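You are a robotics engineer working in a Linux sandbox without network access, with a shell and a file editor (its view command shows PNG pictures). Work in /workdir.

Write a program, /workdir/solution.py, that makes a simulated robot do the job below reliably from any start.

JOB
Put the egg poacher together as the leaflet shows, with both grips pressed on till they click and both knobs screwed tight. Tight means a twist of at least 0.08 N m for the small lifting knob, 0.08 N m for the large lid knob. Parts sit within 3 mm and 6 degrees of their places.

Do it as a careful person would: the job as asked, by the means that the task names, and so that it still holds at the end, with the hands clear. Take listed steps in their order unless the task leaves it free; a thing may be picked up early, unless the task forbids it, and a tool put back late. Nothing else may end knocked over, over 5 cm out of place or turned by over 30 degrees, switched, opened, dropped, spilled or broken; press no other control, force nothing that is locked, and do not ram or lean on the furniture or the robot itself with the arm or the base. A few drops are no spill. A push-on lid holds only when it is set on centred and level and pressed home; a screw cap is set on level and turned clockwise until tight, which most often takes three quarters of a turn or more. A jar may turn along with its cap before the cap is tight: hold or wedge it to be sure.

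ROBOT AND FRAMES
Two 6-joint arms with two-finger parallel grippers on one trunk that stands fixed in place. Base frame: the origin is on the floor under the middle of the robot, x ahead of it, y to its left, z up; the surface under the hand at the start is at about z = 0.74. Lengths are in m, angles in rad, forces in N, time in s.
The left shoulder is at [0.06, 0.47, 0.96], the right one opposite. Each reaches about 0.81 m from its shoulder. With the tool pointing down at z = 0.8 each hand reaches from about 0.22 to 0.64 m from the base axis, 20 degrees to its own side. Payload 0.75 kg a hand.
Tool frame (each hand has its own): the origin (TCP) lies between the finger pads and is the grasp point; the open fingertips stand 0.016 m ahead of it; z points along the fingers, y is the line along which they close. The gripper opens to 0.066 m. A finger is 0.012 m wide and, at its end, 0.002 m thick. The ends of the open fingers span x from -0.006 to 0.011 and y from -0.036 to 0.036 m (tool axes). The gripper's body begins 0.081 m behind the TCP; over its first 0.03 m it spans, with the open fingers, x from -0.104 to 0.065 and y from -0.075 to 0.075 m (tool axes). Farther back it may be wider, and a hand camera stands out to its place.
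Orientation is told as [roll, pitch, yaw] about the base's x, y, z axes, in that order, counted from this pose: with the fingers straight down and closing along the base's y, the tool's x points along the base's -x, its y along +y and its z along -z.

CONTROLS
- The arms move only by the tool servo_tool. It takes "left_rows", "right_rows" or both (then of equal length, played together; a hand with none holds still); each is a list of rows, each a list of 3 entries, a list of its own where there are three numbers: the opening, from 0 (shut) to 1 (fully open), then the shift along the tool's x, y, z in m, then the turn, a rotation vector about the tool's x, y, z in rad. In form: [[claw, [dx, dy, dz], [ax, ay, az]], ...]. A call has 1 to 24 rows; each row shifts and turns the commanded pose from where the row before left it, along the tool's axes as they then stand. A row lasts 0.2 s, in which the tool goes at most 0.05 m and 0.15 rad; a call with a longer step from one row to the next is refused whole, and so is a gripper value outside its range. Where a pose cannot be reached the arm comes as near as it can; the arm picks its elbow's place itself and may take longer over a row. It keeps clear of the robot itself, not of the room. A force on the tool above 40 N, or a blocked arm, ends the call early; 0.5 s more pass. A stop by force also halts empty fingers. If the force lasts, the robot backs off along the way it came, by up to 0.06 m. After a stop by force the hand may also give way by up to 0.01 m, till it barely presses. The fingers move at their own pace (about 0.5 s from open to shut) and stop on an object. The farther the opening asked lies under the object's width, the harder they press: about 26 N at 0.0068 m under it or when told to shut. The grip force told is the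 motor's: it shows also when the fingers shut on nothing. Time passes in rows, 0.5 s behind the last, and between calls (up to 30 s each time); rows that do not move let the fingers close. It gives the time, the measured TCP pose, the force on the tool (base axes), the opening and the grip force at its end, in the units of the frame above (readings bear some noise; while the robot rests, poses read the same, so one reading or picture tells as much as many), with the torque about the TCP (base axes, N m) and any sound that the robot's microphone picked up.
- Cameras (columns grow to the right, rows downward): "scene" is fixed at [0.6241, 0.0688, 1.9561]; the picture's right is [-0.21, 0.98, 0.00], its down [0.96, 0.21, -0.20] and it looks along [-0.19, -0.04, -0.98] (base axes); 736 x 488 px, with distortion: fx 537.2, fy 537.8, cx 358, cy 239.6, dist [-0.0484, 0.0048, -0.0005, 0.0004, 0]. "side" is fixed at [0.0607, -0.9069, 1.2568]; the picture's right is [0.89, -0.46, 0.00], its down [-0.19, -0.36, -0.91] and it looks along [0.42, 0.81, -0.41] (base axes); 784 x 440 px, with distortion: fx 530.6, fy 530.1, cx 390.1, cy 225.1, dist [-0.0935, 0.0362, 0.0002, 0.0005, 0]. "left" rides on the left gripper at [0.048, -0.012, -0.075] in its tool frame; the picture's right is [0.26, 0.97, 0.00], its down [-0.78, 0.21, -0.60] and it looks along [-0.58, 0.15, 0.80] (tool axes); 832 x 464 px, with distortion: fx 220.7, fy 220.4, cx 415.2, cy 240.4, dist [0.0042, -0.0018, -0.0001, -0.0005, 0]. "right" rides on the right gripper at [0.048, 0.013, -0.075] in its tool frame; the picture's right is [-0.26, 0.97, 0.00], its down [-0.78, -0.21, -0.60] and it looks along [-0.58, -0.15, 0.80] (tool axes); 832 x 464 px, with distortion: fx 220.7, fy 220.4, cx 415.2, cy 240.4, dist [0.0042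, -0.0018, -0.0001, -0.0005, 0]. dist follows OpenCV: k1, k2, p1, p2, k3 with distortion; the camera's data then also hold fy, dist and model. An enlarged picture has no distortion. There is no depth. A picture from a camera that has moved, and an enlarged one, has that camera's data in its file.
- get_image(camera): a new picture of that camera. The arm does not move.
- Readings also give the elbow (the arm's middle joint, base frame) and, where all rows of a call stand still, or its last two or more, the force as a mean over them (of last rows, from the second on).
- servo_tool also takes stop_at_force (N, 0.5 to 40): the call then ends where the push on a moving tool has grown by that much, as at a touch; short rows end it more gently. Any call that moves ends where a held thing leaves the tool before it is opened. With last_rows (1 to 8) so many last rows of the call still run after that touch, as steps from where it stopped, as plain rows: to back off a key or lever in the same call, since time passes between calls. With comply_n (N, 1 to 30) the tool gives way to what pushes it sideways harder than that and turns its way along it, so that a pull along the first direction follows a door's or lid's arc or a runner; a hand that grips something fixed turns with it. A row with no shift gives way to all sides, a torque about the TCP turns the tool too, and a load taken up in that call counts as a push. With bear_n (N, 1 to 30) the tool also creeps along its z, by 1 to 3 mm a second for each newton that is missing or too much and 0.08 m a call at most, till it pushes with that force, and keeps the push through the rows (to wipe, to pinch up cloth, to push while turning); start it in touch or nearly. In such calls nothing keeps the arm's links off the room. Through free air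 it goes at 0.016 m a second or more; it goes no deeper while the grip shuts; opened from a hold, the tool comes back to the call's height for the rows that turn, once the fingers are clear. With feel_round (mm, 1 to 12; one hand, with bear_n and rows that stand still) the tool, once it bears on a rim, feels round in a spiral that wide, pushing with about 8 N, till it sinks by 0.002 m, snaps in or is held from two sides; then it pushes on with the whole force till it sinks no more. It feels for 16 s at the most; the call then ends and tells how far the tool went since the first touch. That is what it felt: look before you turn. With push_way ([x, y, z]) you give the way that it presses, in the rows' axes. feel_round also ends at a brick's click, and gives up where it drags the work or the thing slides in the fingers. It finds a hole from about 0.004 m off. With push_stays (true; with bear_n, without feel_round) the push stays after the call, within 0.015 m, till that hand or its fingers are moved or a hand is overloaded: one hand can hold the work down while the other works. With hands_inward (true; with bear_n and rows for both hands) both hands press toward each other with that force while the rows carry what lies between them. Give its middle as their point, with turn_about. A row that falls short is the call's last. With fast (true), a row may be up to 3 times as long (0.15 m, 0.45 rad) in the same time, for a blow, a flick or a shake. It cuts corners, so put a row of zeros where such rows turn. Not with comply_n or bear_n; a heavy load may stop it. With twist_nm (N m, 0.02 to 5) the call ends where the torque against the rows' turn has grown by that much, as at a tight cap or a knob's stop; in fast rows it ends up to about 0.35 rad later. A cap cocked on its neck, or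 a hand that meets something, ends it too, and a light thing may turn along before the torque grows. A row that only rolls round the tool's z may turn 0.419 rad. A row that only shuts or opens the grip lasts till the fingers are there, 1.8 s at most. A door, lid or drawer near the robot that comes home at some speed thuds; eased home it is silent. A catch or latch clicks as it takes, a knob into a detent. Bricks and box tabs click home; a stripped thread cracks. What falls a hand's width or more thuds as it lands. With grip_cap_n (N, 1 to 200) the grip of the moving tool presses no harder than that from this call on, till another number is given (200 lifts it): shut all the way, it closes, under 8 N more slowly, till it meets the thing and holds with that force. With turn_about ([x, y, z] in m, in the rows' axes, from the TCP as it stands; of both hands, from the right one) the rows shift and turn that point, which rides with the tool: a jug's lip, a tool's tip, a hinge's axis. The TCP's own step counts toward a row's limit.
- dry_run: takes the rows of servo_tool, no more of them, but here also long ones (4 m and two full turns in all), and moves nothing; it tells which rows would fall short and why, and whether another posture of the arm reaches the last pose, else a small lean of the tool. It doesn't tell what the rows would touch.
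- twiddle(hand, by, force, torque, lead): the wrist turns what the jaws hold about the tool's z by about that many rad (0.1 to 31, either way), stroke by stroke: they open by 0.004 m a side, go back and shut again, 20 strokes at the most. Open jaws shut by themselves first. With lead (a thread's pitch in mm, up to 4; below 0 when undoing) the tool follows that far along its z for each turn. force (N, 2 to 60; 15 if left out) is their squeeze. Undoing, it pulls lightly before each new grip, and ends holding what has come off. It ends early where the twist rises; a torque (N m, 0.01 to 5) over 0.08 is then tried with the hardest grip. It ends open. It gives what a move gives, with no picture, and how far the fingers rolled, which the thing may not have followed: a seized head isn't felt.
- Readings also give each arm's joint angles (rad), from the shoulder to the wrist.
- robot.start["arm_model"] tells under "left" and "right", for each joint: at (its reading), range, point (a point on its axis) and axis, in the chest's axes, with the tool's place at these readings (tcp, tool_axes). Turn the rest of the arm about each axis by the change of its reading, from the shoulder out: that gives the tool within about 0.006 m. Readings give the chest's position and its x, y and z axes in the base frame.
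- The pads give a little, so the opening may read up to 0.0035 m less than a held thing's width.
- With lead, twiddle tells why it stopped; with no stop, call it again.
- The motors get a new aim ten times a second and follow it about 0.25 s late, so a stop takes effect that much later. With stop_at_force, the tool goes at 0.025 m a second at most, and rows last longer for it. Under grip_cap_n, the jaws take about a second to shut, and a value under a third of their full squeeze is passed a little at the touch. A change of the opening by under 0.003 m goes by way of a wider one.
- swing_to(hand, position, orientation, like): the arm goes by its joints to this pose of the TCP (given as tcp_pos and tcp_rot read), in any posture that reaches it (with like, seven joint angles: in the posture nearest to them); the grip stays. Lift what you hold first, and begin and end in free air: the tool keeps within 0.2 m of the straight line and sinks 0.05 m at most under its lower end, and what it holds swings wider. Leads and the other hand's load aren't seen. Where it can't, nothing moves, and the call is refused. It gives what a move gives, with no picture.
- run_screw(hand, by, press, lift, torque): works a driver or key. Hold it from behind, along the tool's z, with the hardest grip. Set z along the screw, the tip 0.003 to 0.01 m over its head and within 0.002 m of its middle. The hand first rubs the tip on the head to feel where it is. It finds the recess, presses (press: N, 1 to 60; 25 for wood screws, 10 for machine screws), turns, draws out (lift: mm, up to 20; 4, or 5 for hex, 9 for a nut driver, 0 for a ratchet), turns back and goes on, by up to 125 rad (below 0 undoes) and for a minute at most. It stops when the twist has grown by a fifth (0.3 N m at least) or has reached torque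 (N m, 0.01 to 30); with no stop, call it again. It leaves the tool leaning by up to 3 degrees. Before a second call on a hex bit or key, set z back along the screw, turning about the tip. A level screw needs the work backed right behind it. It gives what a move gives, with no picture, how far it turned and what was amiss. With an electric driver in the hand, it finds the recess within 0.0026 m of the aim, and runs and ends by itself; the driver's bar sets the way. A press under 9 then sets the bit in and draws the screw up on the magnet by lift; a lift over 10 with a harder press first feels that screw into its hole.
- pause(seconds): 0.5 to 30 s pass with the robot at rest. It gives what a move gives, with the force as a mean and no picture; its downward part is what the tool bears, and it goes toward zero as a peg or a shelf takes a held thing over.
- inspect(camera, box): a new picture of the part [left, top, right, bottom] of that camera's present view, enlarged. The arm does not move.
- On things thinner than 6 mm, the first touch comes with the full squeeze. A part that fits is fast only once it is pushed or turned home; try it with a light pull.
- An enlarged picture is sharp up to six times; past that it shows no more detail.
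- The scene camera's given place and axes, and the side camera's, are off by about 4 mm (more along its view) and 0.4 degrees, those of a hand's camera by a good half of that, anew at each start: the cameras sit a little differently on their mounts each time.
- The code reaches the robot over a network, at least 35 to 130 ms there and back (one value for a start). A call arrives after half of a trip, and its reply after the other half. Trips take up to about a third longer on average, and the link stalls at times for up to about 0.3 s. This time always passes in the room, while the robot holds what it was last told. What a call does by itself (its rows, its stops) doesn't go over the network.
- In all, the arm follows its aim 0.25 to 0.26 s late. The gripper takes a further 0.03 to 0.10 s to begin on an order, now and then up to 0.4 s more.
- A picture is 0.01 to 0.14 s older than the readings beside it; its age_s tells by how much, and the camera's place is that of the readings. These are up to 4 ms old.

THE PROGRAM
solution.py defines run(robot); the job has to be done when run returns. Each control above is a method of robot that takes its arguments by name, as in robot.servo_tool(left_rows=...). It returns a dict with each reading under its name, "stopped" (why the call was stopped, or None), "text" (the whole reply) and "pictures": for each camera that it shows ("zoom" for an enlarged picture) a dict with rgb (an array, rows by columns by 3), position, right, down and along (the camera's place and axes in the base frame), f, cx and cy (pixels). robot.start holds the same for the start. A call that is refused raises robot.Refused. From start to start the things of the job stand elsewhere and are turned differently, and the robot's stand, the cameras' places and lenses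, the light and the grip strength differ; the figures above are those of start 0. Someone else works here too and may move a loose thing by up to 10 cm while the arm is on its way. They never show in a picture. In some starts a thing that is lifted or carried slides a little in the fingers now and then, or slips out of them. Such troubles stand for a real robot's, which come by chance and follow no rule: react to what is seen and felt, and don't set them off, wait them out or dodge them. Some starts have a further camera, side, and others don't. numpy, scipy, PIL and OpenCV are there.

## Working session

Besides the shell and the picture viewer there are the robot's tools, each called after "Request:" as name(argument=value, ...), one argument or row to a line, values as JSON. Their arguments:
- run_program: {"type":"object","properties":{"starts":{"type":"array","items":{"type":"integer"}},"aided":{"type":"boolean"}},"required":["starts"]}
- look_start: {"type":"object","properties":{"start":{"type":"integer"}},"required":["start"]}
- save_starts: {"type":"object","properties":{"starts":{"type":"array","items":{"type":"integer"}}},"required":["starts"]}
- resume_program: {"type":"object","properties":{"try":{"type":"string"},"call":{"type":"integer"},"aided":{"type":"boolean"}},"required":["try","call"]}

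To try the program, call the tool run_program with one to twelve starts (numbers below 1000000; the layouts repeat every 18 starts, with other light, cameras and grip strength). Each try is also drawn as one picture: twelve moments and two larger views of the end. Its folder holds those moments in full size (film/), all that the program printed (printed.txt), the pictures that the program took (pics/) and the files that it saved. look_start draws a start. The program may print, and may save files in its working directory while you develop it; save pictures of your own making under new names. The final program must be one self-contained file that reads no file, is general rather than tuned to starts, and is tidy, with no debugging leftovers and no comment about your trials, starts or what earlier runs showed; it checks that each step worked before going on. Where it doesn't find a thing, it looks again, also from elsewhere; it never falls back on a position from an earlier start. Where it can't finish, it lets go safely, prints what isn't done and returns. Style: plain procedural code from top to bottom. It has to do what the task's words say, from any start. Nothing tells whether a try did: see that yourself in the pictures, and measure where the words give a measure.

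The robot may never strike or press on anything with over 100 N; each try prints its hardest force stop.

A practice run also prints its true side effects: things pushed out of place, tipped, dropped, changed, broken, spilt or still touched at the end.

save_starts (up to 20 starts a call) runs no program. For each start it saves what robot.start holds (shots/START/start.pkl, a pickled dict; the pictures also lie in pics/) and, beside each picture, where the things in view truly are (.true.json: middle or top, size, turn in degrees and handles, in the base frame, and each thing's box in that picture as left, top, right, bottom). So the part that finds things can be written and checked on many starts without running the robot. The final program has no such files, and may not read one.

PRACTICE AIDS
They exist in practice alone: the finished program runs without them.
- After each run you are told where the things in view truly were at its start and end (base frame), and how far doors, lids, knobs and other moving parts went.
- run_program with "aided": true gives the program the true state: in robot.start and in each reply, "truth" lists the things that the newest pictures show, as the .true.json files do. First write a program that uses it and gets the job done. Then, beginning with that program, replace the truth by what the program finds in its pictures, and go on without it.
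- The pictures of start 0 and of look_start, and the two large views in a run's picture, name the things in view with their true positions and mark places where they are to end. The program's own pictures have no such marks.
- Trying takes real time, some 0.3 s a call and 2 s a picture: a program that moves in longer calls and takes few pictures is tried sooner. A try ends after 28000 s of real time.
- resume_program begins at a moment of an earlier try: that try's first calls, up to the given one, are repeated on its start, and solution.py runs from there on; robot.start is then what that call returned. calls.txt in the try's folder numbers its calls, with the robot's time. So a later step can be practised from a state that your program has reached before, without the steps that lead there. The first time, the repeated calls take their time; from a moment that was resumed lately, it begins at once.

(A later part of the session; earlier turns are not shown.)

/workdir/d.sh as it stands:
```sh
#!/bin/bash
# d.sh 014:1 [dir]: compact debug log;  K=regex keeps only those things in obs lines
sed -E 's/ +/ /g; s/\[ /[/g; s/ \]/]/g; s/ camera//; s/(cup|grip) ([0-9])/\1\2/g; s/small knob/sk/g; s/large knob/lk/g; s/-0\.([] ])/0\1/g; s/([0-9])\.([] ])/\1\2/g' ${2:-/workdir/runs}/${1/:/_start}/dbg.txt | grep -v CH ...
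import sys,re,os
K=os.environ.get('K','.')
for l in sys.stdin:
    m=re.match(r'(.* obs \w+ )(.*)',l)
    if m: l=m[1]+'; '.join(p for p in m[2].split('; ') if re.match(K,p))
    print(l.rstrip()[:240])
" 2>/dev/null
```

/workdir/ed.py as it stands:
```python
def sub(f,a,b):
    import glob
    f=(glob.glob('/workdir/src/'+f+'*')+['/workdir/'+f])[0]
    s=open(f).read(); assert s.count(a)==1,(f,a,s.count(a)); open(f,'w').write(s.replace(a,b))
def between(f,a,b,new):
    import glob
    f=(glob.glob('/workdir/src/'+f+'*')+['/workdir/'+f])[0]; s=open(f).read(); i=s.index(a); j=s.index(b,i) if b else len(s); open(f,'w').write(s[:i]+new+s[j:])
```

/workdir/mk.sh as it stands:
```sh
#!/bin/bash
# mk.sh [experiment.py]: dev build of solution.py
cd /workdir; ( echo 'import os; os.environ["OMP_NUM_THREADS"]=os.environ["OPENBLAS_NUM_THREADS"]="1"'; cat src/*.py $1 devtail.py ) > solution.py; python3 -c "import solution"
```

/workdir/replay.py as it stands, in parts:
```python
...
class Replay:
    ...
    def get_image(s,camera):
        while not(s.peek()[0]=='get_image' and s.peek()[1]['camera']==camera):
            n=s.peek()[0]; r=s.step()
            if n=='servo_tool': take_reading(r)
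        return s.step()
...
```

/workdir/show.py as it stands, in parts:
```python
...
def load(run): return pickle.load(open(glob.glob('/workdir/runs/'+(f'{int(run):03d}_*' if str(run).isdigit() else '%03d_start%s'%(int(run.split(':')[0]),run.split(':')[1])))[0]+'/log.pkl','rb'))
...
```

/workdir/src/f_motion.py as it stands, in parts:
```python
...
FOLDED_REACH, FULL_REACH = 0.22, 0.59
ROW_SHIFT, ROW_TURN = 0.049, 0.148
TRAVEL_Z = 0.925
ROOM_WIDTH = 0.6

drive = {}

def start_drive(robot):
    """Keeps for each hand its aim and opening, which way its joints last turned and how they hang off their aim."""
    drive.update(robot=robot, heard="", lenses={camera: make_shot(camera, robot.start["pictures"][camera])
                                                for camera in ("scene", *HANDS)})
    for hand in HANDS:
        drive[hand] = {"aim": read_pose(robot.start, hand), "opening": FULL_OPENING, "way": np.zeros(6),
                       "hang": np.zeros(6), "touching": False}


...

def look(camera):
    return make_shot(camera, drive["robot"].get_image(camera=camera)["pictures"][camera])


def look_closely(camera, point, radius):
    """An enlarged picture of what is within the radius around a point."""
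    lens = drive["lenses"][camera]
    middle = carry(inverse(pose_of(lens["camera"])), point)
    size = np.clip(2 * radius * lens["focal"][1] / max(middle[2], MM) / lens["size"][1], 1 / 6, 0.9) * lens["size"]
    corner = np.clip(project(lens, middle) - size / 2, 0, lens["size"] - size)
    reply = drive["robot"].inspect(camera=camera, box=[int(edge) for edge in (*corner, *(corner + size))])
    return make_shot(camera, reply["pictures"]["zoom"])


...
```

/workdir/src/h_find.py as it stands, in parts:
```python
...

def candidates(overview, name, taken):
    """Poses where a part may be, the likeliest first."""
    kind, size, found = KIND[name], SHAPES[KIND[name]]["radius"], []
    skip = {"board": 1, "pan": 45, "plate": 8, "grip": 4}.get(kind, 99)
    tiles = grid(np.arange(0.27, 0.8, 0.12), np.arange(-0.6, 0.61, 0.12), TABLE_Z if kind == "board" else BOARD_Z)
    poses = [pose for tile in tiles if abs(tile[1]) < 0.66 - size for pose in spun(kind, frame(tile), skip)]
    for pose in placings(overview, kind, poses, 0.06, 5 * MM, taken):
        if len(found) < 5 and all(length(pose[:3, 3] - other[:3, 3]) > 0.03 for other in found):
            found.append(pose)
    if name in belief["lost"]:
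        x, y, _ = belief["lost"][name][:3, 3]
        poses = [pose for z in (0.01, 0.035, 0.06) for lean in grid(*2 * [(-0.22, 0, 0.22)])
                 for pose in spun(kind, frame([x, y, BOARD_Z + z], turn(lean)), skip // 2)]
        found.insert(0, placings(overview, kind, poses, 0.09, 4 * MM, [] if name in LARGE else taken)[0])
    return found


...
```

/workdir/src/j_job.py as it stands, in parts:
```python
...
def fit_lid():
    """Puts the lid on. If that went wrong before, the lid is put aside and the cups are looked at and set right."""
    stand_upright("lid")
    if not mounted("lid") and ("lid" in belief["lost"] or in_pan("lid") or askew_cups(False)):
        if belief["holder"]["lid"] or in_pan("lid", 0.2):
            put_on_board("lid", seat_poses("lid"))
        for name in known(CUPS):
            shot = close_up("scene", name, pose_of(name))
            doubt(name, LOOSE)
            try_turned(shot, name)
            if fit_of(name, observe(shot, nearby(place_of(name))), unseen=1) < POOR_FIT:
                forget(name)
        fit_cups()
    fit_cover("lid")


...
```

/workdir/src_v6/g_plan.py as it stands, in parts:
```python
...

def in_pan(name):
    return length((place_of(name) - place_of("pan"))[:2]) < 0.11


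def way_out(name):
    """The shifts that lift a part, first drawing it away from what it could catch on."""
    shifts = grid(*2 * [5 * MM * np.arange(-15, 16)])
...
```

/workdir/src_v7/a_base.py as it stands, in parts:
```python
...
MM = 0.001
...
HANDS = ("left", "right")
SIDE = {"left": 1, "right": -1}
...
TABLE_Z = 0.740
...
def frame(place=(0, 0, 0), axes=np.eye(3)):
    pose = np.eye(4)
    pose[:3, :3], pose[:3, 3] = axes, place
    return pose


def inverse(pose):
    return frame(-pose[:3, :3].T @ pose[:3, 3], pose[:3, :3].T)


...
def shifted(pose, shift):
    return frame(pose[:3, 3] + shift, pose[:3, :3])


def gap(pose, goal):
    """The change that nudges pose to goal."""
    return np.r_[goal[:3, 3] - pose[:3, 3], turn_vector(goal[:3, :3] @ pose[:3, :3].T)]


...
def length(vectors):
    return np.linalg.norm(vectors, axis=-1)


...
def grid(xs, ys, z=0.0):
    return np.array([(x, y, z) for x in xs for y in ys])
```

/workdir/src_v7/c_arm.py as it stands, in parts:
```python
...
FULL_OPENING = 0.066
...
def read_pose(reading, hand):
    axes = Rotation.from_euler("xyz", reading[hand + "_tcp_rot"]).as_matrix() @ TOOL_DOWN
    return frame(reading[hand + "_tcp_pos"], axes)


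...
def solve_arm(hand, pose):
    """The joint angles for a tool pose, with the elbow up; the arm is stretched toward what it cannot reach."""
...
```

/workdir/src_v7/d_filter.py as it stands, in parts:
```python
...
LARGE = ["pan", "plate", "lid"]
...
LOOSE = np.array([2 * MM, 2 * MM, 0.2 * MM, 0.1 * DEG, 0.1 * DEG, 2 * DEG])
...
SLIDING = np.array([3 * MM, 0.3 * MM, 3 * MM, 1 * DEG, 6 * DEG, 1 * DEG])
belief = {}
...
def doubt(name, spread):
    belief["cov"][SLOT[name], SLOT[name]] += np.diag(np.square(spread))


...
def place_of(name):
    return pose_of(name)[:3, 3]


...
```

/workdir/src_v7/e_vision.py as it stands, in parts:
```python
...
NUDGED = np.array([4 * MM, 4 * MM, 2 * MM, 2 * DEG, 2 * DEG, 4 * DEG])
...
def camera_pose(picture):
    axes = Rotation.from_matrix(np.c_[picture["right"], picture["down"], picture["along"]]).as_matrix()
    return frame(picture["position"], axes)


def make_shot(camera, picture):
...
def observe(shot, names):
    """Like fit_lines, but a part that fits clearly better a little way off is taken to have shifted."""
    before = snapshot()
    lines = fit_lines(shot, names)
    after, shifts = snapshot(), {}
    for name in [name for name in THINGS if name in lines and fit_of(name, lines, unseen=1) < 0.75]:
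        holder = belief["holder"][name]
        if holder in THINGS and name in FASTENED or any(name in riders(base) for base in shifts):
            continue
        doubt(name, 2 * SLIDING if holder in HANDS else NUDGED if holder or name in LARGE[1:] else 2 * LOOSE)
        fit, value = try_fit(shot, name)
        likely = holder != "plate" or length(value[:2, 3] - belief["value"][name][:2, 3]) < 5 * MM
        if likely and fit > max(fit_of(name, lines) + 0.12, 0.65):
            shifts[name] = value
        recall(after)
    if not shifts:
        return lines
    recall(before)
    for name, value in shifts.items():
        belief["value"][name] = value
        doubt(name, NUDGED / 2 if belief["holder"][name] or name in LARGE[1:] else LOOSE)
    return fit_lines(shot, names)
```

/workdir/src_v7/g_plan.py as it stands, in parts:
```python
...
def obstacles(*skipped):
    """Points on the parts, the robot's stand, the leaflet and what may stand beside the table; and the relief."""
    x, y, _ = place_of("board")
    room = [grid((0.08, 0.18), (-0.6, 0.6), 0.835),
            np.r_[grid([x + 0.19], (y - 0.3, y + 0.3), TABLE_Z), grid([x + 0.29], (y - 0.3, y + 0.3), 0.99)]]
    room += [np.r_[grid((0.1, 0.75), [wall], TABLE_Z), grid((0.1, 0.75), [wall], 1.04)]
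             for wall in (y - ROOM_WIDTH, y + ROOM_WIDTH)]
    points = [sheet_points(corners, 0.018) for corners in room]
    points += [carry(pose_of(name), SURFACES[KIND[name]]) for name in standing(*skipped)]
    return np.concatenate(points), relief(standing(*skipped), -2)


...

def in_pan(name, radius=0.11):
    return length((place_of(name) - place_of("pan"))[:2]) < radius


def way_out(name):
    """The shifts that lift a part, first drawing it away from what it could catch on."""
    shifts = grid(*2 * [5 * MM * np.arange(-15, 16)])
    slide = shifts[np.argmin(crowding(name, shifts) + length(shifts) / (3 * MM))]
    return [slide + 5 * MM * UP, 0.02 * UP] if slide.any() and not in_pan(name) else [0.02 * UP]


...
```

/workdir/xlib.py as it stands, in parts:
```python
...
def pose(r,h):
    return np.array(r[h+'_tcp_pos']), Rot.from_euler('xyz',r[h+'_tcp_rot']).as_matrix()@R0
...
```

```bash
cd /workdir && for s in 0 1 2 3 4 5 6 10 12; do echo "== $s"; ./d.sh 022:$s | grep -E 'DROP |MISHAP|REST' | grep -v 'test drop' | cut -c1-90 | awk '{k=$0; sub(/^\[[^]]*\] /,"",k); if(k!=p && k!=q) print; q=p; p=k}' | head -12; done
```

```text
== 0
[49 76s] DROP grip1 0.35 [382.04 390.14 823.33]
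[80 111s] REST grip1 left cost 1.1 [395.94 327.09 761.17] 89 40
[386 587s] MISHAP the cup1 lies otherwise than planned
[474 684s] DROP cup6 0.8 [443.56 65.82 834.67]
[694 948s] DROP lk 0.5 [402.24 13.78 865.49]
[737 991s] MISHAP the lk is not where it was
[771 1016s] REST lk right cost 1.5 [360.2 -256.52 752] 94 0
[829 1084s] REST lk None cost inf [366.55 415.76 774] 90 90
[829 1084s] MISHAP no hand can move the lk
== 1
[153 200s] DROP sk 0.85 [491.86 4.37 844.57]
[315 480s] MISHAP the cup4 is not where it was
[459 631s] MISHAP the cup5 lies otherwise than planned
[580 762s] DROP lid 0.3 [533.66 -302.9 838.93]
[741 1004s] MISHAP the plate is out of its place
== 2
[50 77s] DROP grip1 1.0 [534.05 -144.17 841.53]
[81 113s] REST grip1 right cost 2.5 [400.64 -378.86 775.16] 179 180
[161 302s] MISHAP the grip1 is not where it was
== 3
[156 195s] DROP sk 0.4 [390.05 61.25 835.18]
[389 548s] DROP cup4 0.4 [395.87 217.78 797.63]
[408 560s] REST cup4 None cost inf [362.75 407.42 791.76] 164 164
[408 560s] MISHAP no hand can move the cup4
== 4
[49 75s] DROP grip1 0.7 [430.74 315.74 822.57]
[186 251s] DROP sk 1.0 [474.74 74.02 849.25]
[203 262s] REST sk left cost 0.2 [407.14 456.13 766.78] 75 90
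[238 303s] REST sk left cost 0.2 [466.77 368.12 756.33] 90 15
[598 840s] DROP lid 0.7 [478.39 -46.47 867.75]
[607 850s] REST lid right cost 0.0 [313.51 -303.39 752] 19 0
== 5
[124 176s] DROP plate 0.8 [567.85 97.87 842.91]
[344 510s] MISHAP the cup2 is not where it was
[451 626s] DROP cup3 0.65 [435.05 74.98 834.04]
[580 776s] REST cup3 None cost inf [410.83 454.51 752] 0 0
[580 776s] MISHAP no hand can move the cup3
[612 815s] REST cup3 None cost inf [410.84 454.52 752] 0 0
[642 851s] REST cup3 None cost inf [410.87 454.49 752] 0 0
[675 890s] REST cup3 None cost inf [410.96 454.44 752] 0 0
[706 928s] REST cup3 None cost inf [410.97 454.41 752] 0 0
[763 995s] REST cup3 None cost inf [411 454.37 752] 0 0
[790 1029s] REST cup3 None cost inf [411.04 454.35 752] 0 0
[818 1063s] REST cup3 None cost inf [411.07 454.32 752] 0 0
== 6
[51 76s] DROP grip1 0.35 [389.93 -332.57 808.08]
[80 105s] REST grip1 right cost 16.9 [421.76 -120.45 751.16] 0 0
[162 198s] REST grip2 left cost 0.5 [391.93 405.38 761.17] 90 40
[489 657s] MISHAP the cup2 lies otherwise than planned
[512 684s] DROP cup2 0.8 [425.1 80.32 838.13]
[725 923s] DROP lk 0.5 [400.51 2.73 863.89]
[787 969s] REST lk None cost inf [362.63 405.32 752] 0 0
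[787 969s] MISHAP no hand can move the lk
== 10
[50 78s] DROP grip1 0.7 [465.34 -201.62 826.86]
[80 110s] REST grip1 right cost 1.3 [422.15 -120.13 775.16] 180 180
[130 166s] REST grip1 right cost 0.3 [422.04 -120.09 775.16] 180 180
[132 172s] MISHAP the grip1 is not where it was
[162 203s] REST grip1 None cost inf [466.09 258.54 775.16] 180 180
[162 203s] MISHAP no hand can move the grip1
[190 231s] REST grip1 None cost inf [466.1 258.55 775.16] 180 180
[218 260s] REST grip1 None cost inf [466.11 258.55 775.16] 180 180
[358 400s] REST grip1 None cost inf [466.11 258.54 775.16] 180 180
== 12
[52 78s] DROP grip1 0.35 [384.13 -297.76 806.92]
[83 110s] REST grip1 None cost inf [418.94 228.31 751.16] 0 0
[83 110s] MISHAP no hand can move the grip1
[111 139s] REST grip1 None cost inf [418.93 228.29 751.16] 0 0
[167 196s] REST grip1 None cost inf [418.92 228.28 751.16] 0 0
[195 225s] REST grip1 None cost inf [418.9 228.26 751.16] 0 0
[251 283s] REST grip1 None cost inf [418.88 228.24 751.16] 0 0
[307 340s] REST grip1 None cost inf [418.87 228.23 751.16] 0 0
```

```bash
cd /workdir && for s in 0 6; do ./d.sh 022:$s | grep -E 'find board|find lk .*array' | cut -c1-100 | tail -4;  ./d.sh 022:$s | grep -E 'find board' | head -1; done; python3 - <<'E'
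import json,glob,re
import numpy as np
P=[]
for d in glob.glob('shots/*'):
    fs=glob.glob(d+'/**/*scene*.true.json',recursive=True)
    t=json.load(open(fs[0])); t=t if isinstance(t,list) else t.get('things',t)
    b=[x for x in t if 'board' in x['name']][0]
    P+=[(x['name'],*(np.array(x['centre'][:2])-b['centre'][:2])) for x in t]
for n in sorted({p[0] for p in P}):
    a=np.array([p[1:] for p in P if p[0]==n]); print(n,a.min(0).round(3),a.max(0).round(3))
E
```

```text
[16 6s] find lk 0.92 (array([341., 5., 752]), 0, 1, 0)
[733 974s] find lk 0.80 (array([412., 123., 811]), 3, 43, 45)
[770 1016s] find lk 0.63 (array([744., -670., 762]), 1, 94, 0)
[828 1084s] find lk 0.63 (array([748., 213., 760]), 22, 90, 0)
[3 6s] find board 0.79 (array([468., 42., 740]), -1, 0, 0)
[3 6s] find board 0.79 (array([469., 27., 740]), 0, 1, 0)
[16 6s] find lk 0.96 (array([340., -7., 752]), 0, 0, 0)
[787 969s] find lk 0.70 (array([733., -163., 740]), 0, 1, 0)
[3 6s] find board 0.79 (array([469., 27., 740]), 0, 1, 0)
cup plate [0.02  0.294] [0.12  0.425]
large lid knob [-0.167 -0.389] [0.04  0.151]
long beech board [0. 0.] [0. 0.]
pan grip [-0.196 -0.505] [-0.065  0.543]
poacher lid [ 0.034 -0.424] [ 0.119 -0.318]
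poaching cup [-0.171 -0.488] [-0.001  0.498]
poaching pan [ 0.045 -0.002] [0.085 0.037]
small lifting knob [-0.201 -0.228] [0.098 0.3  ]
```

View /workdir/start0/pics/000_scene.png

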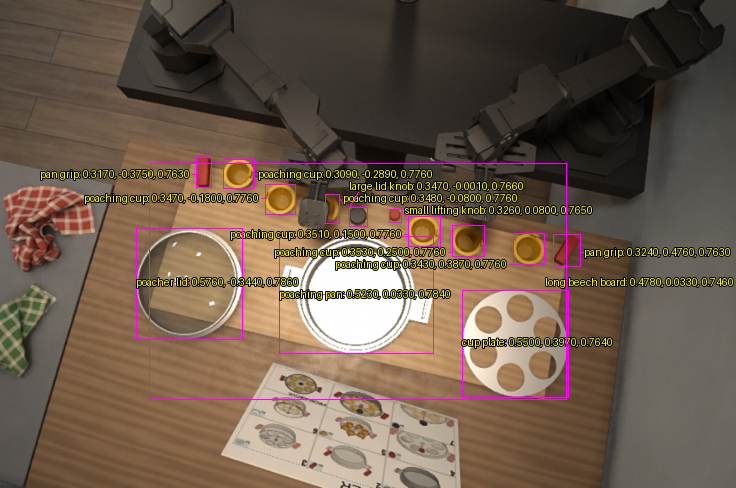

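```bash
cd /workdir && cat > /tmp/ed2.py <<'E'
import sys; sys.path.insert(0,'/workdir')
from ed import *
sub('h_','''def candidates(overview, name, taken):''','''def on_table(pose):
    """Whether a part can lie here: on the table, and not among the drawings of the leaflet."""
    x, y, _ = pose[:3, 3] - place_of("board")
    return abs(y) < ROOM_WIDTH and (x < LEAFLET_FOOT or abs(y) > LEAFLET_WIDTH / 2)


def candidates(overview, name, taken):''')
sub('h_','''        if len(found) < 5 and all(length(pose[:3, 3] - other[:3, 3]) > 0.03 for other in found):
            found.append(pose)''','''        apart = all(length(pose[:3, 3] - other[:3, 3]) > 0.03 for other in found)
        if len(found) < 5 and apart and (name == "board" or on_table(pose)):
            found.append(pose)''')
sub('f_','ROOM_WIDTH = 0.6\n','ROOM_WIDTH = 0.6\nLEAFLET_FOOT, LEAFLET_WIDTH = 0.19, 0.6\n')
sub('g_','''            np.r_[grid([x + 0.19], (y - 0.3, y + 0.3), TABLE_Z), grid([x + 0.29], (y - 0.3, y + 0.3), 0.99)]]''',
'''            np.r_[grid([x + LEAFLET_FOOT], sides, TABLE_Z), grid([x + LEAFLET_FOOT + 0.1], sides, 0.99)]]''')
sub('g_','''    room = [grid((0.08, 0.18), (-0.6, 0.6), 0.835),''','''    sides = (y - LEAFLET_WIDTH / 2, y + LEAFLET_WIDTH / 2)
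    room = [grid((0.08, 0.18), (-0.6, 0.6), 0.835),''')
between('g_','def in_pan(','def way_out','''def in_pan(name):
    """Whether a part lies in the pan, or a large one on it."""
    return length((place_of(name) - place_of("pan"))[:2]) < (0.21 if name in LARGE else 0.11)


''')
sub('j_','''        if belief["holder"]["lid"] or in_pan("lid", 0.2):''','''        if belief["holder"]["lid"] or in_pan("lid"):''')
# creep
between('f_','def look(camera):','def look_closely','''def take_shot(camera, picture):
    """An arm may creep on after its last reading; the place of its camera then tells where its joints stand."""
    if camera in HANDS:
        tool = shifted(camera_pose(picture), -drive[camera]["bias"]) @ inverse(drive[camera]["mount"])
        if length(gap(tool, read_pose(belief["reading"], camera))[:3]) > 1.1 * MM:
            belief["joints"][camera] = solve_arm(camera, tool)
    return make_shot(camera, picture)


def look(camera):
    return take_shot(camera, drive["robot"].get_image(camera=camera)["pictures"][camera])


''')
sub('f_','return make_shot(camera, reply["pictures"]["zoom"])','return take_shot(camera, reply["pictures"]["zoom"])')
sub('f_','''        drive[hand] = {"aim": read_pose(robot.start, hand), "opening": FULL_OPENING, "way": np.zeros(6),
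                       "hang": np.zeros(6), "touching": False}''','''        tool, camera = read_pose(robot.start, hand), camera_pose(robot.start["pictures"][hand])
        mount = frame(CAMERA_MOUNT * [1, SIDE[hand], 1], tool[:3, :3].T @ camera[:3, :3])
        drive[hand] = {"aim": tool, "opening": FULL_OPENING, "way": np.zeros(6), "hang": np.zeros(6),
                       "touching": False, "mount": mount, "bias": gap(tool @ mount, camera)[:3]}''')
sub('f_','ROW_SHIFT, ROW_TURN','ROW_SHIFT, ROW_TURN') if 0 else None
sub('f_','TRAVEL_Z = 0.925\n','TRAVEL_Z = 0.925\nCAMERA_MOUNT = np.array([47.7, -12.6, -75]) * MM\n')
E
python3 /tmp/ed2.py; ./mk.sh; K='plate|pan|lid' ./d.sh 022:1 | grep -E 'obs' | tail -42 | grep -E 'd\[' | cut -c1-200
```

```text
[665 853s] obs sceneZ pan 0.37/3 d[2.9 2.6 1.2 0.5 -0.4 0.1]; plate 0.78/0 d[2.6 2.3 1.2 0.5 -0.5 0.1]; lid 0.84/5 d[2.3 2 1.3 0.5 -0.4 0]
[666 853s] obs right pan 0.52/0; plate 0.78/0 d[-0.5 0 0.9 0 0.1 0]; lid 0.76/3
[671 866s] obs sceneZ pan 0.38/3; plate 0.89/0; lid 0.89/5 d[2.8 1.7 0.2 -0.1 0 0.4]
[676 877s] obs right pan 0.38/1; plate 0.72/0; lid 0.80/3 d[0 0.1 0.1 0.1 0 2.3]
[679 888s] obs sceneZ pan 0.54/3 d[0.8 1.1 0.1 0 0 -0.2]; plate 0.76/0 d[0.8 1.2 0.1 0 0 -0.2]; lid 0.91/5 d[0.9 1.1 0.1 -0.1 0 0.5]
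[680 888s] obs right pan 0.37/1; plate 0.78/0; lid 0.79/3 d[0 0.1 0 0.1 0 0.8]
[687 909s] obs sceneZ pan 0.53/3; plate 0.73/0; lid 0.91/5 d[0.9 0.6 0 0 0 0.2]
[691 920s] obs sceneZ pan 0.27/3; plate 0.69/0; lid 0.90/5 d[-1.6 -0.6 0 -0.1 0 1.1]
[692 920s] obs right pan 0.45/1; plate 0.81/0; lid 0.80/3 d[0 0.1 0 0.1 0 -1.2]
[695 930s] obs sceneZ pan 0.52/3; plate 0.62/0; lid 0.90/5 d[1.6 0.6 0.1 -0.1 0 0.2]
[705 952s] obs right pan 0.36/1; plate 0.73/0; lid 0.80/3 d[0 0.1 0 0 0 -1.7]
[709 961s] obs right pan 0.37/1; plate 0.86/0; lid 0.81/3 d[0.1 0.1 -0.2 0.1 0 -4.3]
[713 968s] obs sceneZ pan 0.42/2; plate 0.14/0; lid 0.91/5 d[-2.1 -2.2 0.1 -0.1 0 4.2]
[735 997s] obs sceneZ pan 0.61/1; plate 0.96/0; lid 0.90/5 d[0.3 0.2 -0.8 -0.2 -0.7 0.1]
```

```bash
cd /workdir && cat > /tmp/ed3.py <<'E'
import sys; sys.path.insert(0,'/workdir')
from ed import *
sub('e_','''        doubt(name, 2 * SLIDING if holder in HANDS else NUDGED if holder or name in LARGE[1:] else 2 * LOOSE)
''','''        stray = NUDGED if holder != "pan" and (holder or name in LARGE[1:]) else 2 * LOOSE
        doubt(name, 2 * SLIDING if holder in HANDS else stray)
''')
sub('e_','''            shifts[name] = value
''','''            shifts[name] = value, stray
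''')
sub('e_','''    for name, value in shifts.items():
        belief["value"][name] = value
        doubt(name, NUDGED / 2 if belief["holder"][name] or name in LARGE[1:] else LOOSE)''','''    for name, (value, stray) in shifts.items():
        belief["value"][name] = value
        doubt(name, stray / 2)''')
E
python3 /tmp/ed3.py; ./mk.sh
```

```text
(no output)
```

Request:
run_program(
  starts=[18,21,23,24,28,30,35,37,40,45,47,51],
)

```text
start 18: the program ran to its end; ended at 815 s after 582 calls; force stops 0; side effects: none; picture: runs/023_start18/film.png
truly, at the start (base frame, m): poaching pan middle [0.523, 0.033, 0.784], turned -91.0 degrees; cup plate middle [0.55, 0.397, 0.764], turned 91.0 degrees; poaching cup middle [0.343, 0.387, 0.776], turned 170.0 degrees; poaching cup middle [0.353, 0.25, 0.776], turned 89.0 degrees; poaching cup middle [0.351, 0.15, 0.776], turned 89.0 degrees; poaching cup middle [0.348, -0.08, 0.776], turned -91.0 degrees; poaching cup middle [0.347, -0.18, 0.776], turned -91.0 degrees; poaching cup middle [0.309, -0.289, 0.776], turned 94.0 degrees; poacher lid middle [0.576, -0.344, 0.786], turned -1.0 degrees; pan grip middle [0.324, 0.476, 0.763], turned -113.0 degrees; pan grip middle [0.317, -0.375, 0.763], turned -78.0 degrees; small lifting knob middle [0.326, 0.08, 0.765], turned 55.0 degrees; large lid knob middle [0.347, -0.001, 0.766], turned -91.0 degrees; long beech board middle [0.478, 0.033, 0.746], turned -91.0 degrees
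truly, at the end (base frame, m): poaching pan middle [0.517, 0.034, 0.784], turned -90.0 degrees; cup plate middle [0.516, 0.035, 0.811], turned 30.0 degrees; poaching cup middle [0.592, 0.035, 0.799], turned -1.0 degrees; poaching cup middle [0.554, 0.101, 0.799], turned 59.0 degrees; poaching cup middle [0.479, 0.1, 0.799], turned 119.0 degrees; poaching cup middle [0.478, -0.03, 0.799], turned -120.0 degrees; poaching cup middle [0.441, 0.035, 0.799], turned -180.0 degrees; poaching cup middle [0.553, -0.03, 0.799], turned -60.0 degrees; poacher lid middle [0.516, 0.036, 0.844], turned 62.0 degrees; pan grip middle [0.517, 0.184, 0.814], turned 90.0 degrees; pan grip middle [0.516, -0.116, 0.814], turned 90.0 degrees; small lifting knob middle [0.516, 0.035, 0.827], turned -66.0 degrees; large lid knob middle [0.516, 0.036, 0.884], turned -133.0 degrees; long beech board middle [0.478, 0.033, 0.746], turned -91.0 degrees
The poacher is put together.

start 21: the program ran to its end; ended at 835 s after 602 calls; force stops 0; side effects: none; picture: runs/023_start21/film.png
truly, at the start (base frame, m): poaching pan middle [0.528, 0.062, 0.784], turned -93.0 degrees; cup plate middle [0.537, 0.404, 0.764], turned 104.0 degrees; poaching cup middle [0.342, 0.34, 0.776], turned 90.0 degrees; poaching cup middle [0.342, 0.24, 0.776], turned 90.0 degrees; poaching cup middle [0.342, 0.14, 0.776], turned 90.0 degrees; poaching cup middle [0.342, -0.09, 0.776], turned -90.0 degrees; poaching cup middle [0.342, -0.19, 0.776], turned -90.0 degrees; poaching cup middle [0.358, -0.294, 0.776], turned 153.0 degrees; poacher lid middle [0.587, -0.364, 0.785], turned -104.0 degrees; pan grip middle [0.346, 0.53, 0.751], turned -75.0 degrees; pan grip middle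 [0.355, -0.48, 0.751], turned 140.0 degrees; small lifting knob middle [0.34, 0.061, 0.765], turned -90.0 degrees; large lid knob middle [0.51, -0.157, 0.766], turned 93.0 degrees; long beech board middle [0.47, 0.025, 0.746], turned -90.0 degrees
truly, at the end (base frame, m): poaching pan middle [0.519, 0.061, 0.784], turned -92.0 degrees; cup plate middle [0.518, 0.062, 0.811], turned 26.0 degrees; poaching cup middle [0.559, 0.125, 0.799], turned 56.0 degrees; poaching cup middle [0.442, 0.068, 0.799], turned 176.0 degrees; poaching cup middle [0.594, 0.058, 0.799], turned -5.0 degrees; poaching cup middle [0.476, -0.001, 0.799], turned -123.0 degrees; poaching cup middle [0.484, 0.129, 0.799], turned 115.0 degrees; poaching cup middle [0.55, -0.006, 0.799], turned -63.0 degrees; poacher lid middle [0.518, 0.062, 0.844], turned -52.0 degrees; pan grip middle [0.525, 0.211, 0.814], turned -93.0 degrees; pan grip middle [0.512, -0.089, 0.814], turned -92.0 degrees; small lifting knob middle [0.518, 0.062, 0.827], turned 162.0 degrees; large lid knob middle [0.518, 0.062, 0.884], turned 41.0 degrees; long beech board middle [0.47, 0.025, 0.746], turned -90.0 degrees
The poacher is put together.

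start 23: the program ran to its end; ended at 948 s after 704 calls; force stops 0; side effects: none; picture: runs/023_start23/film.png
truly, at the start (base frame, m): poaching pan middle [0.565, 0.075, 0.784], turned -90.0 degrees; cup plate middle [0.595, 0.424, 0.764], turned 87.0 degrees; poaching cup middle [0.378, 0.458, 0.776], turned 151.0 degrees; poaching cup middle [0.378, 0.292, 0.776], turned 56.0 degrees; poaching cup middle [0.353, 0.148, 0.776], turned -88.0 degrees; poaching cup middle [0.392, -0.04, 0.776], turned -90.0 degrees; poaching cup middle [0.382, -0.25, 0.776], turned -17.0 degrees; poaching cup middle [0.355, -0.401, 0.764], turned 0.0 degrees; poacher lid middle [0.614, -0.295, 0.787], turned 173.0 degrees; pan grip middle [0.427, 0.563, 0.751], turned 7.0 degrees; pan grip middle [0.42, -0.167, 0.763], turned 112.0 degrees; small lifting knob middle [0.329, 0.08, 0.753], turned -102.0 degrees; large lid knob middle [0.39, 0.039, 0.766], turned -90.0 degrees; long beech board middle [0.52, 0.075, 0.746], turned -90.0 degrees
truly, at the end (base frame, m): poaching pan middle [0.559, 0.015, 0.784], turned -90.0 degrees; cup plate middle [0.558, 0.015, 0.811], turned -90.0 degrees; poaching cup middle [0.596, 0.081, 0.799], turned 60.0 degrees; poaching cup middle [0.521, 0.082, 0.799], turned 120.0 degrees; poaching cup middle [0.633, 0.016, 0.799], turned 0.0 degrees; poaching cup middle [0.595, -0.05, 0.799], turned -60.0 degrees; poaching cup middle [0.521, -0.05, 0.799], turned -120.0 degrees; poaching cup middle [0.482, 0.016, 0.799], turned 180.0 degrees; poacher lid middle [0.558, 0.016, 0.844], turned 167.0 degrees; pan grip middle [0.558, 0.165, 0.814], turned -90.0 degrees; pan grip middle [0.56, -0.135, 0.814], turned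 90.0 degrees; small lifting knob middle [0.558, 0.015, 0.827], turned 110.0 degrees; large lid knob middle [0.558, 0.016, 0.884], turned -125.0 degrees; long beech board middle [0.52, 0.075, 0.746], turned -90.0 degrees
Trying again: the cup 2 lies otherwise than planned.
The poacher is put together.

start 24: the program ran to its end; ended at 922 s after 663 calls; force stops 0; side effects: none; picture: runs/023_start24/film.png
truly, at the start (base frame, m): poaching pan middle [0.515, 0.025, 0.784], turned -90.0 degrees; cup plate middle [0.55, 0.379, 0.764], turned 155.0 degrees; poaching cup middle [0.319, 0.347, 0.776], turned 101.0 degrees; poaching cup middle [0.327, 0.245, 0.776], turned -21.0 degrees; poaching cup middle [0.342, 0.14, 0.776], turned 90.0 degrees; poaching cup middle [0.342, -0.09, 0.776], turned -90.0 degrees; poaching cup middle [0.342, -0.19, 0.776], turned -90.0 degrees; poaching cup middle [0.312, -0.307, 0.776], turned 56.0 degrees; poacher lid middle [0.515, -0.293, 0.787], turned -90.0 degrees; pan grip middle [0.274, 0.466, 0.753], turned -69.0 degrees; pan grip middle [0.336, -0.412, 0.763], turned 14.0 degrees; small lifting knob middle [0.34, 0.061, 0.765], turned -90.0 degrees; large lid knob middle [0.34, -0.011, 0.766], turned -90.0 degrees; long beech board middle [0.47, 0.025, 0.746], turned -90.0 degrees
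truly, at the end (base frame, m): poaching pan middle [0.507, 0.029, 0.784], turned -89.0 degrees; cup plate middle [0.508, 0.03, 0.811], turned 91.0 degrees; poaching cup middle [0.469, 0.096, 0.799], turned 120.0 degrees; poaching cup middle [0.583, 0.033, 0.799], turned 1.0 degrees; poaching cup middle [0.545, 0.096, 0.799], turned 61.0 degrees; poaching cup middle [0.471, -0.036, 0.799], turned -120.0 degrees; poaching cup middle [0.546, -0.035, 0.799], turned -60.0 degrees; poaching cup middle [0.433, 0.029, 0.799], turned -179.0 degrees; poacher lid middle [0.506, 0.03, 0.844], turned -49.0 degrees; pan grip middle [0.504, 0.179, 0.814], turned -89.0 degrees; pan grip middle [0.509, -0.121, 0.814], turned 92.0 degrees; small lifting knob middle [0.508, 0.03, 0.827], turned 151.0 degrees; large lid knob middle [0.506, 0.03, 0.884], turned -121.0 degrees; long beech board middle [0.47, 0.025, 0.746], turned -90.0 degrees
The poacher is put together.

start 28: the program ran to its end; ended at 975 s after 678 calls; force stops 0; side effects: none; picture: runs/023_start28/film.png
truly, at the start (base frame, m): poaching pan middle [0.522, 0.021, 0.784], turned -92.0 degrees; cup plate middle [0.587, 0.421, 0.764], turned -50.0 degrees; poaching cup middle [0.36, 0.342, 0.776], turned 88.0 degrees; poaching cup middle [0.357, 0.242, 0.776], turned 88.0 degrees; poaching cup middle [0.329, 0.15, 0.776], turned 18.0 degrees; poaching cup middle [0.345, -0.088, 0.776], turned -92.0 degrees; poaching cup middle [0.341, -0.188, 0.776], turned -92.0 degrees; poaching cup middle [0.338, -0.288, 0.776], turned -92.0 degrees; poacher lid middle [0.511, -0.297, 0.787], turned -92.0 degrees; pan grip middle [0.376, 0.486, 0.761], turned 157.0 degrees; pan grip middle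 [0.338, -0.378, 0.763], turned -92.0 degrees; small lifting knob middle [0.323, 0.052, 0.765], turned -26.0 degrees; large lid knob middle [0.346, -0.009, 0.766], turned -92.0 degrees; long beech board middle [0.477, 0.023, 0.746], turned -92.0 degrees
truly, at the end (base frame, m): poaching pan middle [0.52, 0.022, 0.784], turned -92.0 degrees; cup plate middle [0.52, 0.023, 0.811], turned 148.0 degrees; poaching cup middle [0.485, 0.09, 0.799], turned 118.0 degrees; poaching cup middle [0.595, 0.021, 0.799], turned -3.0 degrees; poaching cup middle [0.559, 0.087, 0.799], turned 60.0 degrees; poaching cup middle [0.481, -0.041, 0.799], turned -122.0 degrees; poaching cup middle [0.556, -0.044, 0.799], turned -62.0 degrees; poaching cup middle [0.445, 0.026, 0.799], turned 179.0 degrees; poacher lid middle [0.519, 0.023, 0.844], turned -163.0 degrees; pan grip middle [0.524, 0.172, 0.814], turned 88.0 degrees; pan grip middle [0.516, -0.128, 0.814], turned 88.0 degrees; small lifting knob middle [0.52, 0.023, 0.827], turned -133.0 degrees; large lid knob middle [0.519, 0.023, 0.884], turned -145.0 degrees; long beech board middle [0.477, 0.023, 0.746], turned -92.0 degrees
The poacher is put together.

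start 30: the program ran to its end; ended at 806 s after 578 calls; force stops 0; side effects: none; picture: runs/023_start30/film.png
truly, at the start (base frame, m): poaching pan middle [0.512, 0.025, 0.784], turned -89.0 degrees; cup plate middle [0.559, 0.359, 0.764], turned 6.0 degrees; poaching cup middle [0.315, 0.371, 0.776], turned 67.0 degrees; poaching cup middle [0.315, 0.259, 0.776], turned 176.0 degrees; poaching cup middle [0.323, 0.08, 0.776], turned -143.0 degrees; poaching cup middle [0.31, -0.096, 0.776], turned -3.0 degrees; poaching cup middle [0.342, -0.192, 0.776], turned -89.0 degrees; poaching cup middle [0.334, -0.289, 0.776], turned -99.0 degrees; poacher lid middle [0.528, -0.382, 0.787], turned 92.0 degrees; pan grip middle [0.351, 0.568, 0.751], turned 135.0 degrees; pan grip middle [0.315, -0.373, 0.763], turned 114.0 degrees; small lifting knob middle [0.42, -0.181, 0.765], turned 68.0 degrees; large lid knob middle [0.335, 0.176, 0.766], turned -80.0 degrees; long beech board middle [0.467, 0.025, 0.746], turned -89.0 degrees
truly, at the end (base frame, m): poaching pan middle [0.507, 0.026, 0.784], turned -89.0 degrees; cup plate middle [0.505, 0.026, 0.811], turned -149.0 degrees; poaching cup middle [0.542, 0.092, 0.799], turned 60.0 degrees; poaching cup middle [0.581, 0.027, 0.799], turned 1.0 degrees; poaching cup middle [0.468, 0.091, 0.799], turned 121.0 degrees; poaching cup middle [0.469, -0.04, 0.799], turned -119.0 degrees; poaching cup middle [0.429, 0.025, 0.799], turned -180.0 degrees; poaching cup middle [0.543, -0.04, 0.799], turned -60.0 degrees; poacher lid middle [0.506, 0.027, 0.844], turned 23.0 degrees; pan grip middle [0.503, 0.176, 0.814], turned 91.0 degrees; pan grip middle [0.51, -0.124, 0.814], turned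 91.0 degrees; small lifting knob middle [0.505, 0.026, 0.827], turned -83.0 degrees; large lid knob middle [0.506, 0.027, 0.884], turned -60.0 degrees; long beech board middle [0.467, 0.024, 0.746], turned -89.0 degrees
The poacher is put together.

start 35: the program ran to its end; ended at 881 s after 620 calls; force stops 0; side effects: none; picture: runs/023_start35/film.png
truly, at the start (base frame, m): poaching pan middle [0.515, 0.025, 0.784], turned -90.0 degrees; cup plate middle [0.567, 0.384, 0.764], turned 178.0 degrees; poaching cup middle [0.321, 0.408, 0.776], turned 86.0 degrees; poaching cup middle [0.342, 0.24, 0.776], turned 90.0 degrees; poaching cup middle [0.33, 0.132, 0.776], turned -99.0 degrees; poaching cup middle [0.342, -0.09, 0.776], turned -90.0 degrees; poaching cup middle [0.31, -0.18, 0.776], turned 98.0 degrees; poaching cup middle [0.311, -0.288, 0.776], turned -140.0 degrees; poacher lid middle [0.527, -0.362, 0.787], turned 4.0 degrees; pan grip middle [0.391, 0.499, 0.758], turned -58.0 degrees; pan grip middle [0.308, -0.441, 0.759], turned -155.0 degrees; small lifting knob middle [0.528, 0.22, 0.765], turned 166.0 degrees; large lid knob middle [0.34, -0.011, 0.766], turned -90.0 degrees; long beech board middle [0.47, 0.025, 0.746], turned -90.0 degrees
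truly, at the end (base frame, m): poaching pan middle [0.506, 0.03, 0.784], turned -90.0 degrees; cup plate middle [0.505, 0.03, 0.811], turned 90.0 degrees; poaching cup middle [0.468, 0.096, 0.799], turned 120.0 degrees; poaching cup middle [0.544, 0.096, 0.799], turned 63.0 degrees; poaching cup middle [0.58, 0.03, 0.799], turned -1.0 degrees; poaching cup middle [0.541, -0.036, 0.799], turned -62.0 degrees; poaching cup middle [0.429, 0.032, 0.799], turned 179.0 degrees; poaching cup middle [0.467, -0.035, 0.799], turned -120.0 degrees; poacher lid middle [0.505, 0.031, 0.844], turned -64.0 degrees; pan grip middle [0.504, 0.18, 0.814], turned -89.0 degrees; pan grip middle [0.507, -0.12, 0.814], turned -90.0 degrees; small lifting knob middle [0.505, 0.03, 0.827], turned 106.0 degrees; large lid knob middle [0.505, 0.031, 0.884], turned -154.0 degrees; long beech board middle [0.47, 0.025, 0.746], turned -90.0 degrees
The poacher is put together.

start 37: the program ran to its end; ended at 1031 s after 684 calls; force stops 0; side effects: none; picture: runs/023_start37/film.png
truly, at the start (base frame, m): poaching pan middle [0.508, 0.005, 0.784], turned -90.0 degrees; cup plate middle [0.483, 0.431, 0.764], turned 87.0 degrees; poaching cup middle [0.298, 0.341, 0.776], turned 153.0 degrees; poaching cup middle [0.336, 0.222, 0.776], turned 90.0 degrees; poaching cup middle [0.336, 0.122, 0.776], turned 90.0 degrees; poaching cup middle [0.334, -0.109, 0.776], turned -90.0 degrees; poaching cup middle [0.333, -0.209, 0.776], turned -90.0 degrees; poaching cup middle [0.332, -0.309, 0.776], turned -90.0 degrees; poacher lid middle [0.538, -0.396, 0.787], turned -20.0 degrees; pan grip middle [0.31, 0.437, 0.763], turned 13.0 degrees; pan grip middle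 [0.271, -0.474, 0.751], turned -174.0 degrees; small lifting knob middle [0.316, 0.021, 0.765], turned 178.0 degrees; large lid knob middle [0.332, -0.029, 0.766], turned -90.0 degrees; long beech board middle [0.463, 0.005, 0.746], turned -90.0 degrees
truly, at the end (base frame, m): poaching pan middle [0.5, 0.008, 0.784], turned -89.0 degrees; cup plate middle [0.5, 0.009, 0.811], turned 30.0 degrees; poaching cup middle [0.538, 0.074, 0.799], turned 61.0 degrees; poaching cup middle [0.463, 0.075, 0.799], turned 119.0 degrees; poaching cup middle [0.576, 0.009, 0.799], turned -1.0 degrees; poaching cup middle [0.463, -0.056, 0.799], turned -120.0 degrees; poaching cup middle [0.425, 0.009, 0.799], turned 180.0 degrees; poaching cup middle [0.537, -0.057, 0.799], turned -60.0 degrees; poacher lid middle [0.499, 0.009, 0.844], turned -115.0 degrees; pan grip middle [0.498, 0.158, 0.814], turned 90.0 degrees; pan grip middle [0.501, -0.142, 0.814], turned 91.0 degrees; small lifting knob middle [0.5, 0.009, 0.827], turned 88.0 degrees; large lid knob middle [0.499, 0.009, 0.884], turned -83.0 degrees; long beech board middle [0.463, 0.005, 0.746], turned -90.0 degrees
Trying again: the lid does not sit in its place.
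The poacher is put together.

start 40: the program ran to its end; ended at 917 s after 653 calls; force stops 0; side effects: none; picture: runs/023_start40/film.png
truly, at the start (base frame, m): poaching pan middle [0.473, 0.077, 0.784], turned -90.0 degrees; cup plate middle [0.475, 0.392, 0.764], turned -90.0 degrees; poaching cup middle [0.299, 0.392, 0.776], turned 90.0 degrees; poaching cup middle [0.299, 0.292, 0.776], turned 90.0 degrees; poaching cup middle [0.3, 0.192, 0.776], turned 90.0 degrees; poaching cup middle [0.3, -0.038, 0.776], turned -90.0 degrees; poaching cup middle [0.3, -0.138, 0.776], turned -90.0 degrees; poaching cup middle [0.3, -0.238, 0.776], turned -90.0 degrees; poacher lid middle [0.547, -0.298, 0.785], turned -91.0 degrees; pan grip middle [0.307, 0.522, 0.763], turned -60.0 degrees; pan grip middle [0.363, -0.402, 0.758], turned -165.0 degrees; small lifting knob middle [0.365, -0.151, 0.765], turned -115.0 degrees; large lid knob middle [0.298, 0.041, 0.766], turned -90.0 degrees; long beech board middle [0.428, 0.077, 0.746], turned -90.0 degrees; egg poacher leaflet middle [0.757, 0.066, 0.873], turned -98.0 degrees
truly, at the end (base frame, m): poaching pan middle [0.47, 0.077, 0.784], turned -91.0 degrees; cup plate middle [0.469, 0.078, 0.811], turned -151.0 degrees; poaching cup middle [0.432, 0.144, 0.799], turned 118.0 degrees; poaching cup middle [0.508, 0.143, 0.799], turned 58.0 degrees; poaching cup middle [0.545, 0.076, 0.799], turned 0.0 degrees; poaching cup middle [0.504, 0.012, 0.799], turned -62.0 degrees; poaching cup middle [0.431, 0.014, 0.799], turned -124.0 degrees; poaching cup middle [0.393, 0.08, 0.799], turned 178.0 degrees; poacher lid middle [0.469, 0.078, 0.844], turned -95.0 degrees; pan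 grip middle [0.471, 0.227, 0.814], turned 89.0 degrees; pan grip middle [0.469, -0.073, 0.814], turned -90.0 degrees; small lifting knob middle [0.469, 0.078, 0.827], turned 109.0 degrees; large lid knob middle [0.469, 0.078, 0.884], turned -126.0 degrees; long beech board middle [0.428, 0.077, 0.746], turned -90.0 degrees
Trying again: the grip 2 is not where it was.
Trying again: the cup 3 lies otherwise than planned.
The poacher is put together.

start 45: the program ran to its end; ended at 919 s after 655 calls; force stops 0; side effects: none; picture: runs/023_start45/film.png
truly, at the start (base frame, m): poaching pan middle [0.51, 0.019, 0.784], turned -90.0 degrees; cup plate middle [0.539, 0.341, 0.764], turned -18.0 degrees; poaching cup middle [0.321, 0.34, 0.776], turned -19.0 degrees; poaching cup middle [0.339, 0.235, 0.776], turned 90.0 degrees; poaching cup middle [0.338, 0.135, 0.776], turned 90.0 degrees; poaching cup middle [0.337, -0.095, 0.776], turned -90.0 degrees; poaching cup middle [0.319, -0.194, 0.776], turned -1.0 degrees; poaching cup middle [0.335, -0.295, 0.776], turned -90.0 degrees; poacher lid middle [0.552, -0.375, 0.786], turned 159.0 degrees; pan grip middle [0.309, 0.502, 0.753], turned 105.0 degrees; pan grip middle [0.309, -0.407, 0.763], turned -169.0 degrees; small lifting knob middle [0.301, 0.066, 0.765], turned -82.0 degrees; large lid knob middle [0.335, -0.016, 0.766], turned -90.0 degrees; long beech board middle [0.465, 0.02, 0.746], turned -90.0 degrees
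truly, at the end (base frame, m): poaching pan middle [0.501, 0.021, 0.784], turned -88.0 degrees; cup plate middle [0.5, 0.022, 0.811], turned -147.0 degrees; poaching cup middle [0.577, 0.025, 0.799], turned 2.0 degrees; poaching cup middle [0.459, 0.086, 0.799], turned 123.0 degrees; poaching cup middle [0.535, 0.089, 0.799], turned 63.0 degrees; poaching cup middle [0.466, -0.045, 0.799], turned -117.0 degrees; poaching cup middle [0.425, 0.018, 0.799], turned -176.0 degrees; poaching cup middle [0.541, -0.042, 0.799], turned -58.0 degrees; poacher lid middle [0.501, 0.023, 0.844], turned -136.0 degrees; pan grip middle [0.496, 0.171, 0.814], turned 92.0 degrees; pan grip middle [0.507, -0.128, 0.814], turned -87.0 degrees; small lifting knob middle [0.5, 0.022, 0.827], turned 177.0 degrees; large lid knob middle [0.501, 0.023, 0.884], turned -126.0 degrees; long beech board middle [0.465, 0.02, 0.746], turned -90.0 degrees
The poacher is put together.

start 47: the program ran to its end; ended at 1142 s after 801 calls; force stops 0; side effects: none; picture: runs/023_start47/film.png
truly, at the start (base frame, m): poaching pan middle [0.528, 0.006, 0.784], turned -89.0 degrees; cup plate middle [0.561, 0.317, 0.764], turned -9.0 degrees; poaching cup middle [0.351, 0.319, 0.776], turned 91.0 degrees; poaching cup middle [0.329, 0.217, 0.776], turned -32.0 degrees; poaching cup middle [0.354, 0.119, 0.776], turned 91.0 degrees; poaching cup middle [0.356, -0.111, 0.776], turned -89.0 degrees; poaching cup middle [0.329, -0.483, 0.764], turned -123.0 degrees; poaching cup middle [0.358, -0.311, 0.776], turned -89.0 degrees; poacher lid middle [0.578, -0.343, 0.787], turned 7.0 degrees; pan grip middle [0.338, 0.424, 0.763], turned 137.0 degrees; pan grip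 middle [0.326, -0.198, 0.763], turned 3.0 degrees; small lifting knob middle [0.352, 0.04, 0.765], turned -89.0 degrees; large lid knob middle [0.33, -0.032, 0.766], turned -59.0 degrees; long beech board middle [0.483, 0.005, 0.746], turned -89.0 degrees
truly, at the end (base frame, m): poaching pan middle [0.507, 0.013, 0.784], turned -87.0 degrees; cup plate middle [0.507, 0.014, 0.811], turned -87.0 degrees; poaching cup middle [0.541, 0.082, 0.799], turned 65.0 degrees; poaching cup middle [0.465, 0.077, 0.799], turned 123.0 degrees; poaching cup middle [0.583, 0.021, 0.799], turned 3.0 degrees; poaching cup middle [0.431, 0.01, 0.799], turned -177.0 degrees; poaching cup middle [0.548, -0.049, 0.799], turned -57.0 degrees; poaching cup middle [0.473, -0.053, 0.799], turned -116.0 degrees; poacher lid middle [0.506, 0.015, 0.844], turned -29.0 degrees; pan grip middle [0.498, 0.163, 0.814], turned -87.0 degrees; pan grip middle [0.516, -0.137, 0.814], turned -86.0 degrees; small lifting knob middle [0.507, 0.014, 0.827], turned 139.0 degrees; large lid knob middle [0.506, 0.015, 0.884], turned -94.0 degrees
Trying again: the cup 2 is not where it was.
Trying again: the cup 3 lies otherwise than planned.
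Trying again: the cup 2 lies otherwise than planned.
Trying again: the cup 2 is not where it was.
The poacher is put together.

start 51: the program ran to its end; ended at 987 s after 752 calls; force stops 0; side effects: none; picture: runs/023_start51/film.png
truly, at the start (base frame, m): poaching pan middle [0.565, 0.025, 0.784], turned -90.0 degrees; cup plate middle [0.592, 0.437, 0.764], turned -178.0 degrees; poaching cup middle [0.392, 0.304, 0.776], turned -61.0 degrees; poaching cup middle [0.519, 0.26, 0.776], turned -98.0 degrees; poaching cup middle [0.358, 0.177, 0.776], turned 126.0 degrees; poaching cup middle [0.392, -0.09, 0.776], turned -90.0 degrees; poaching cup middle [0.371, -0.197, 0.776], turned -30.0 degrees; poaching cup middle [0.392, -0.29, 0.776], turned -90.0 degrees; poacher lid middle [0.605, -0.347, 0.787], turned -101.0 degrees; pan grip middle [0.356, 0.497, 0.753], turned -59.0 degrees; pan grip middle [0.373, -0.447, 0.758], turned -60.0 degrees; small lifting knob middle [0.618, 0.225, 0.765], turned -92.0 degrees; large lid knob middle [0.354, -0.005, 0.766], turned 14.0 degrees; long beech board middle [0.52, 0.025, 0.746], turned -90.0 degrees
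truly, at the end (base frame, m): poaching pan middle [0.555, 0.03, 0.784], turned -89.0 degrees; cup plate middle [0.556, 0.031, 0.811], turned 90.0 degrees; poaching cup middle [0.632, 0.032, 0.799], turned 0.0 degrees; poaching cup middle [0.519, 0.096, 0.799], turned 120.0 degrees; poaching cup middle [0.594, 0.096, 0.799], turned 59.0 degrees; poaching cup middle [0.519, -0.034, 0.799], turned -119.0 degrees; poaching cup middle [0.48, 0.031, 0.799], turned 180.0 degrees; poaching cup middle [0.593, -0.035, 0.799], turned -61.0 degrees; poacher lid middle [0.555, 0.03, 0.844], turned -111.0 degrees; pan grip middle [0.553, 0.18, 0.814], turned -89.0 degrees; pan grip middle [0.557, -0.12, 0.814], turned 91.0 degrees; small lifting knob middle [0.556, 0.031, 0.827], turned -168.0 degrees; large lid knob middle [0.555, 0.03, 0.884], turned -25.0 degrees
Trying again: the cup 4 lies otherwise than planned.
The poacher is put together.
```

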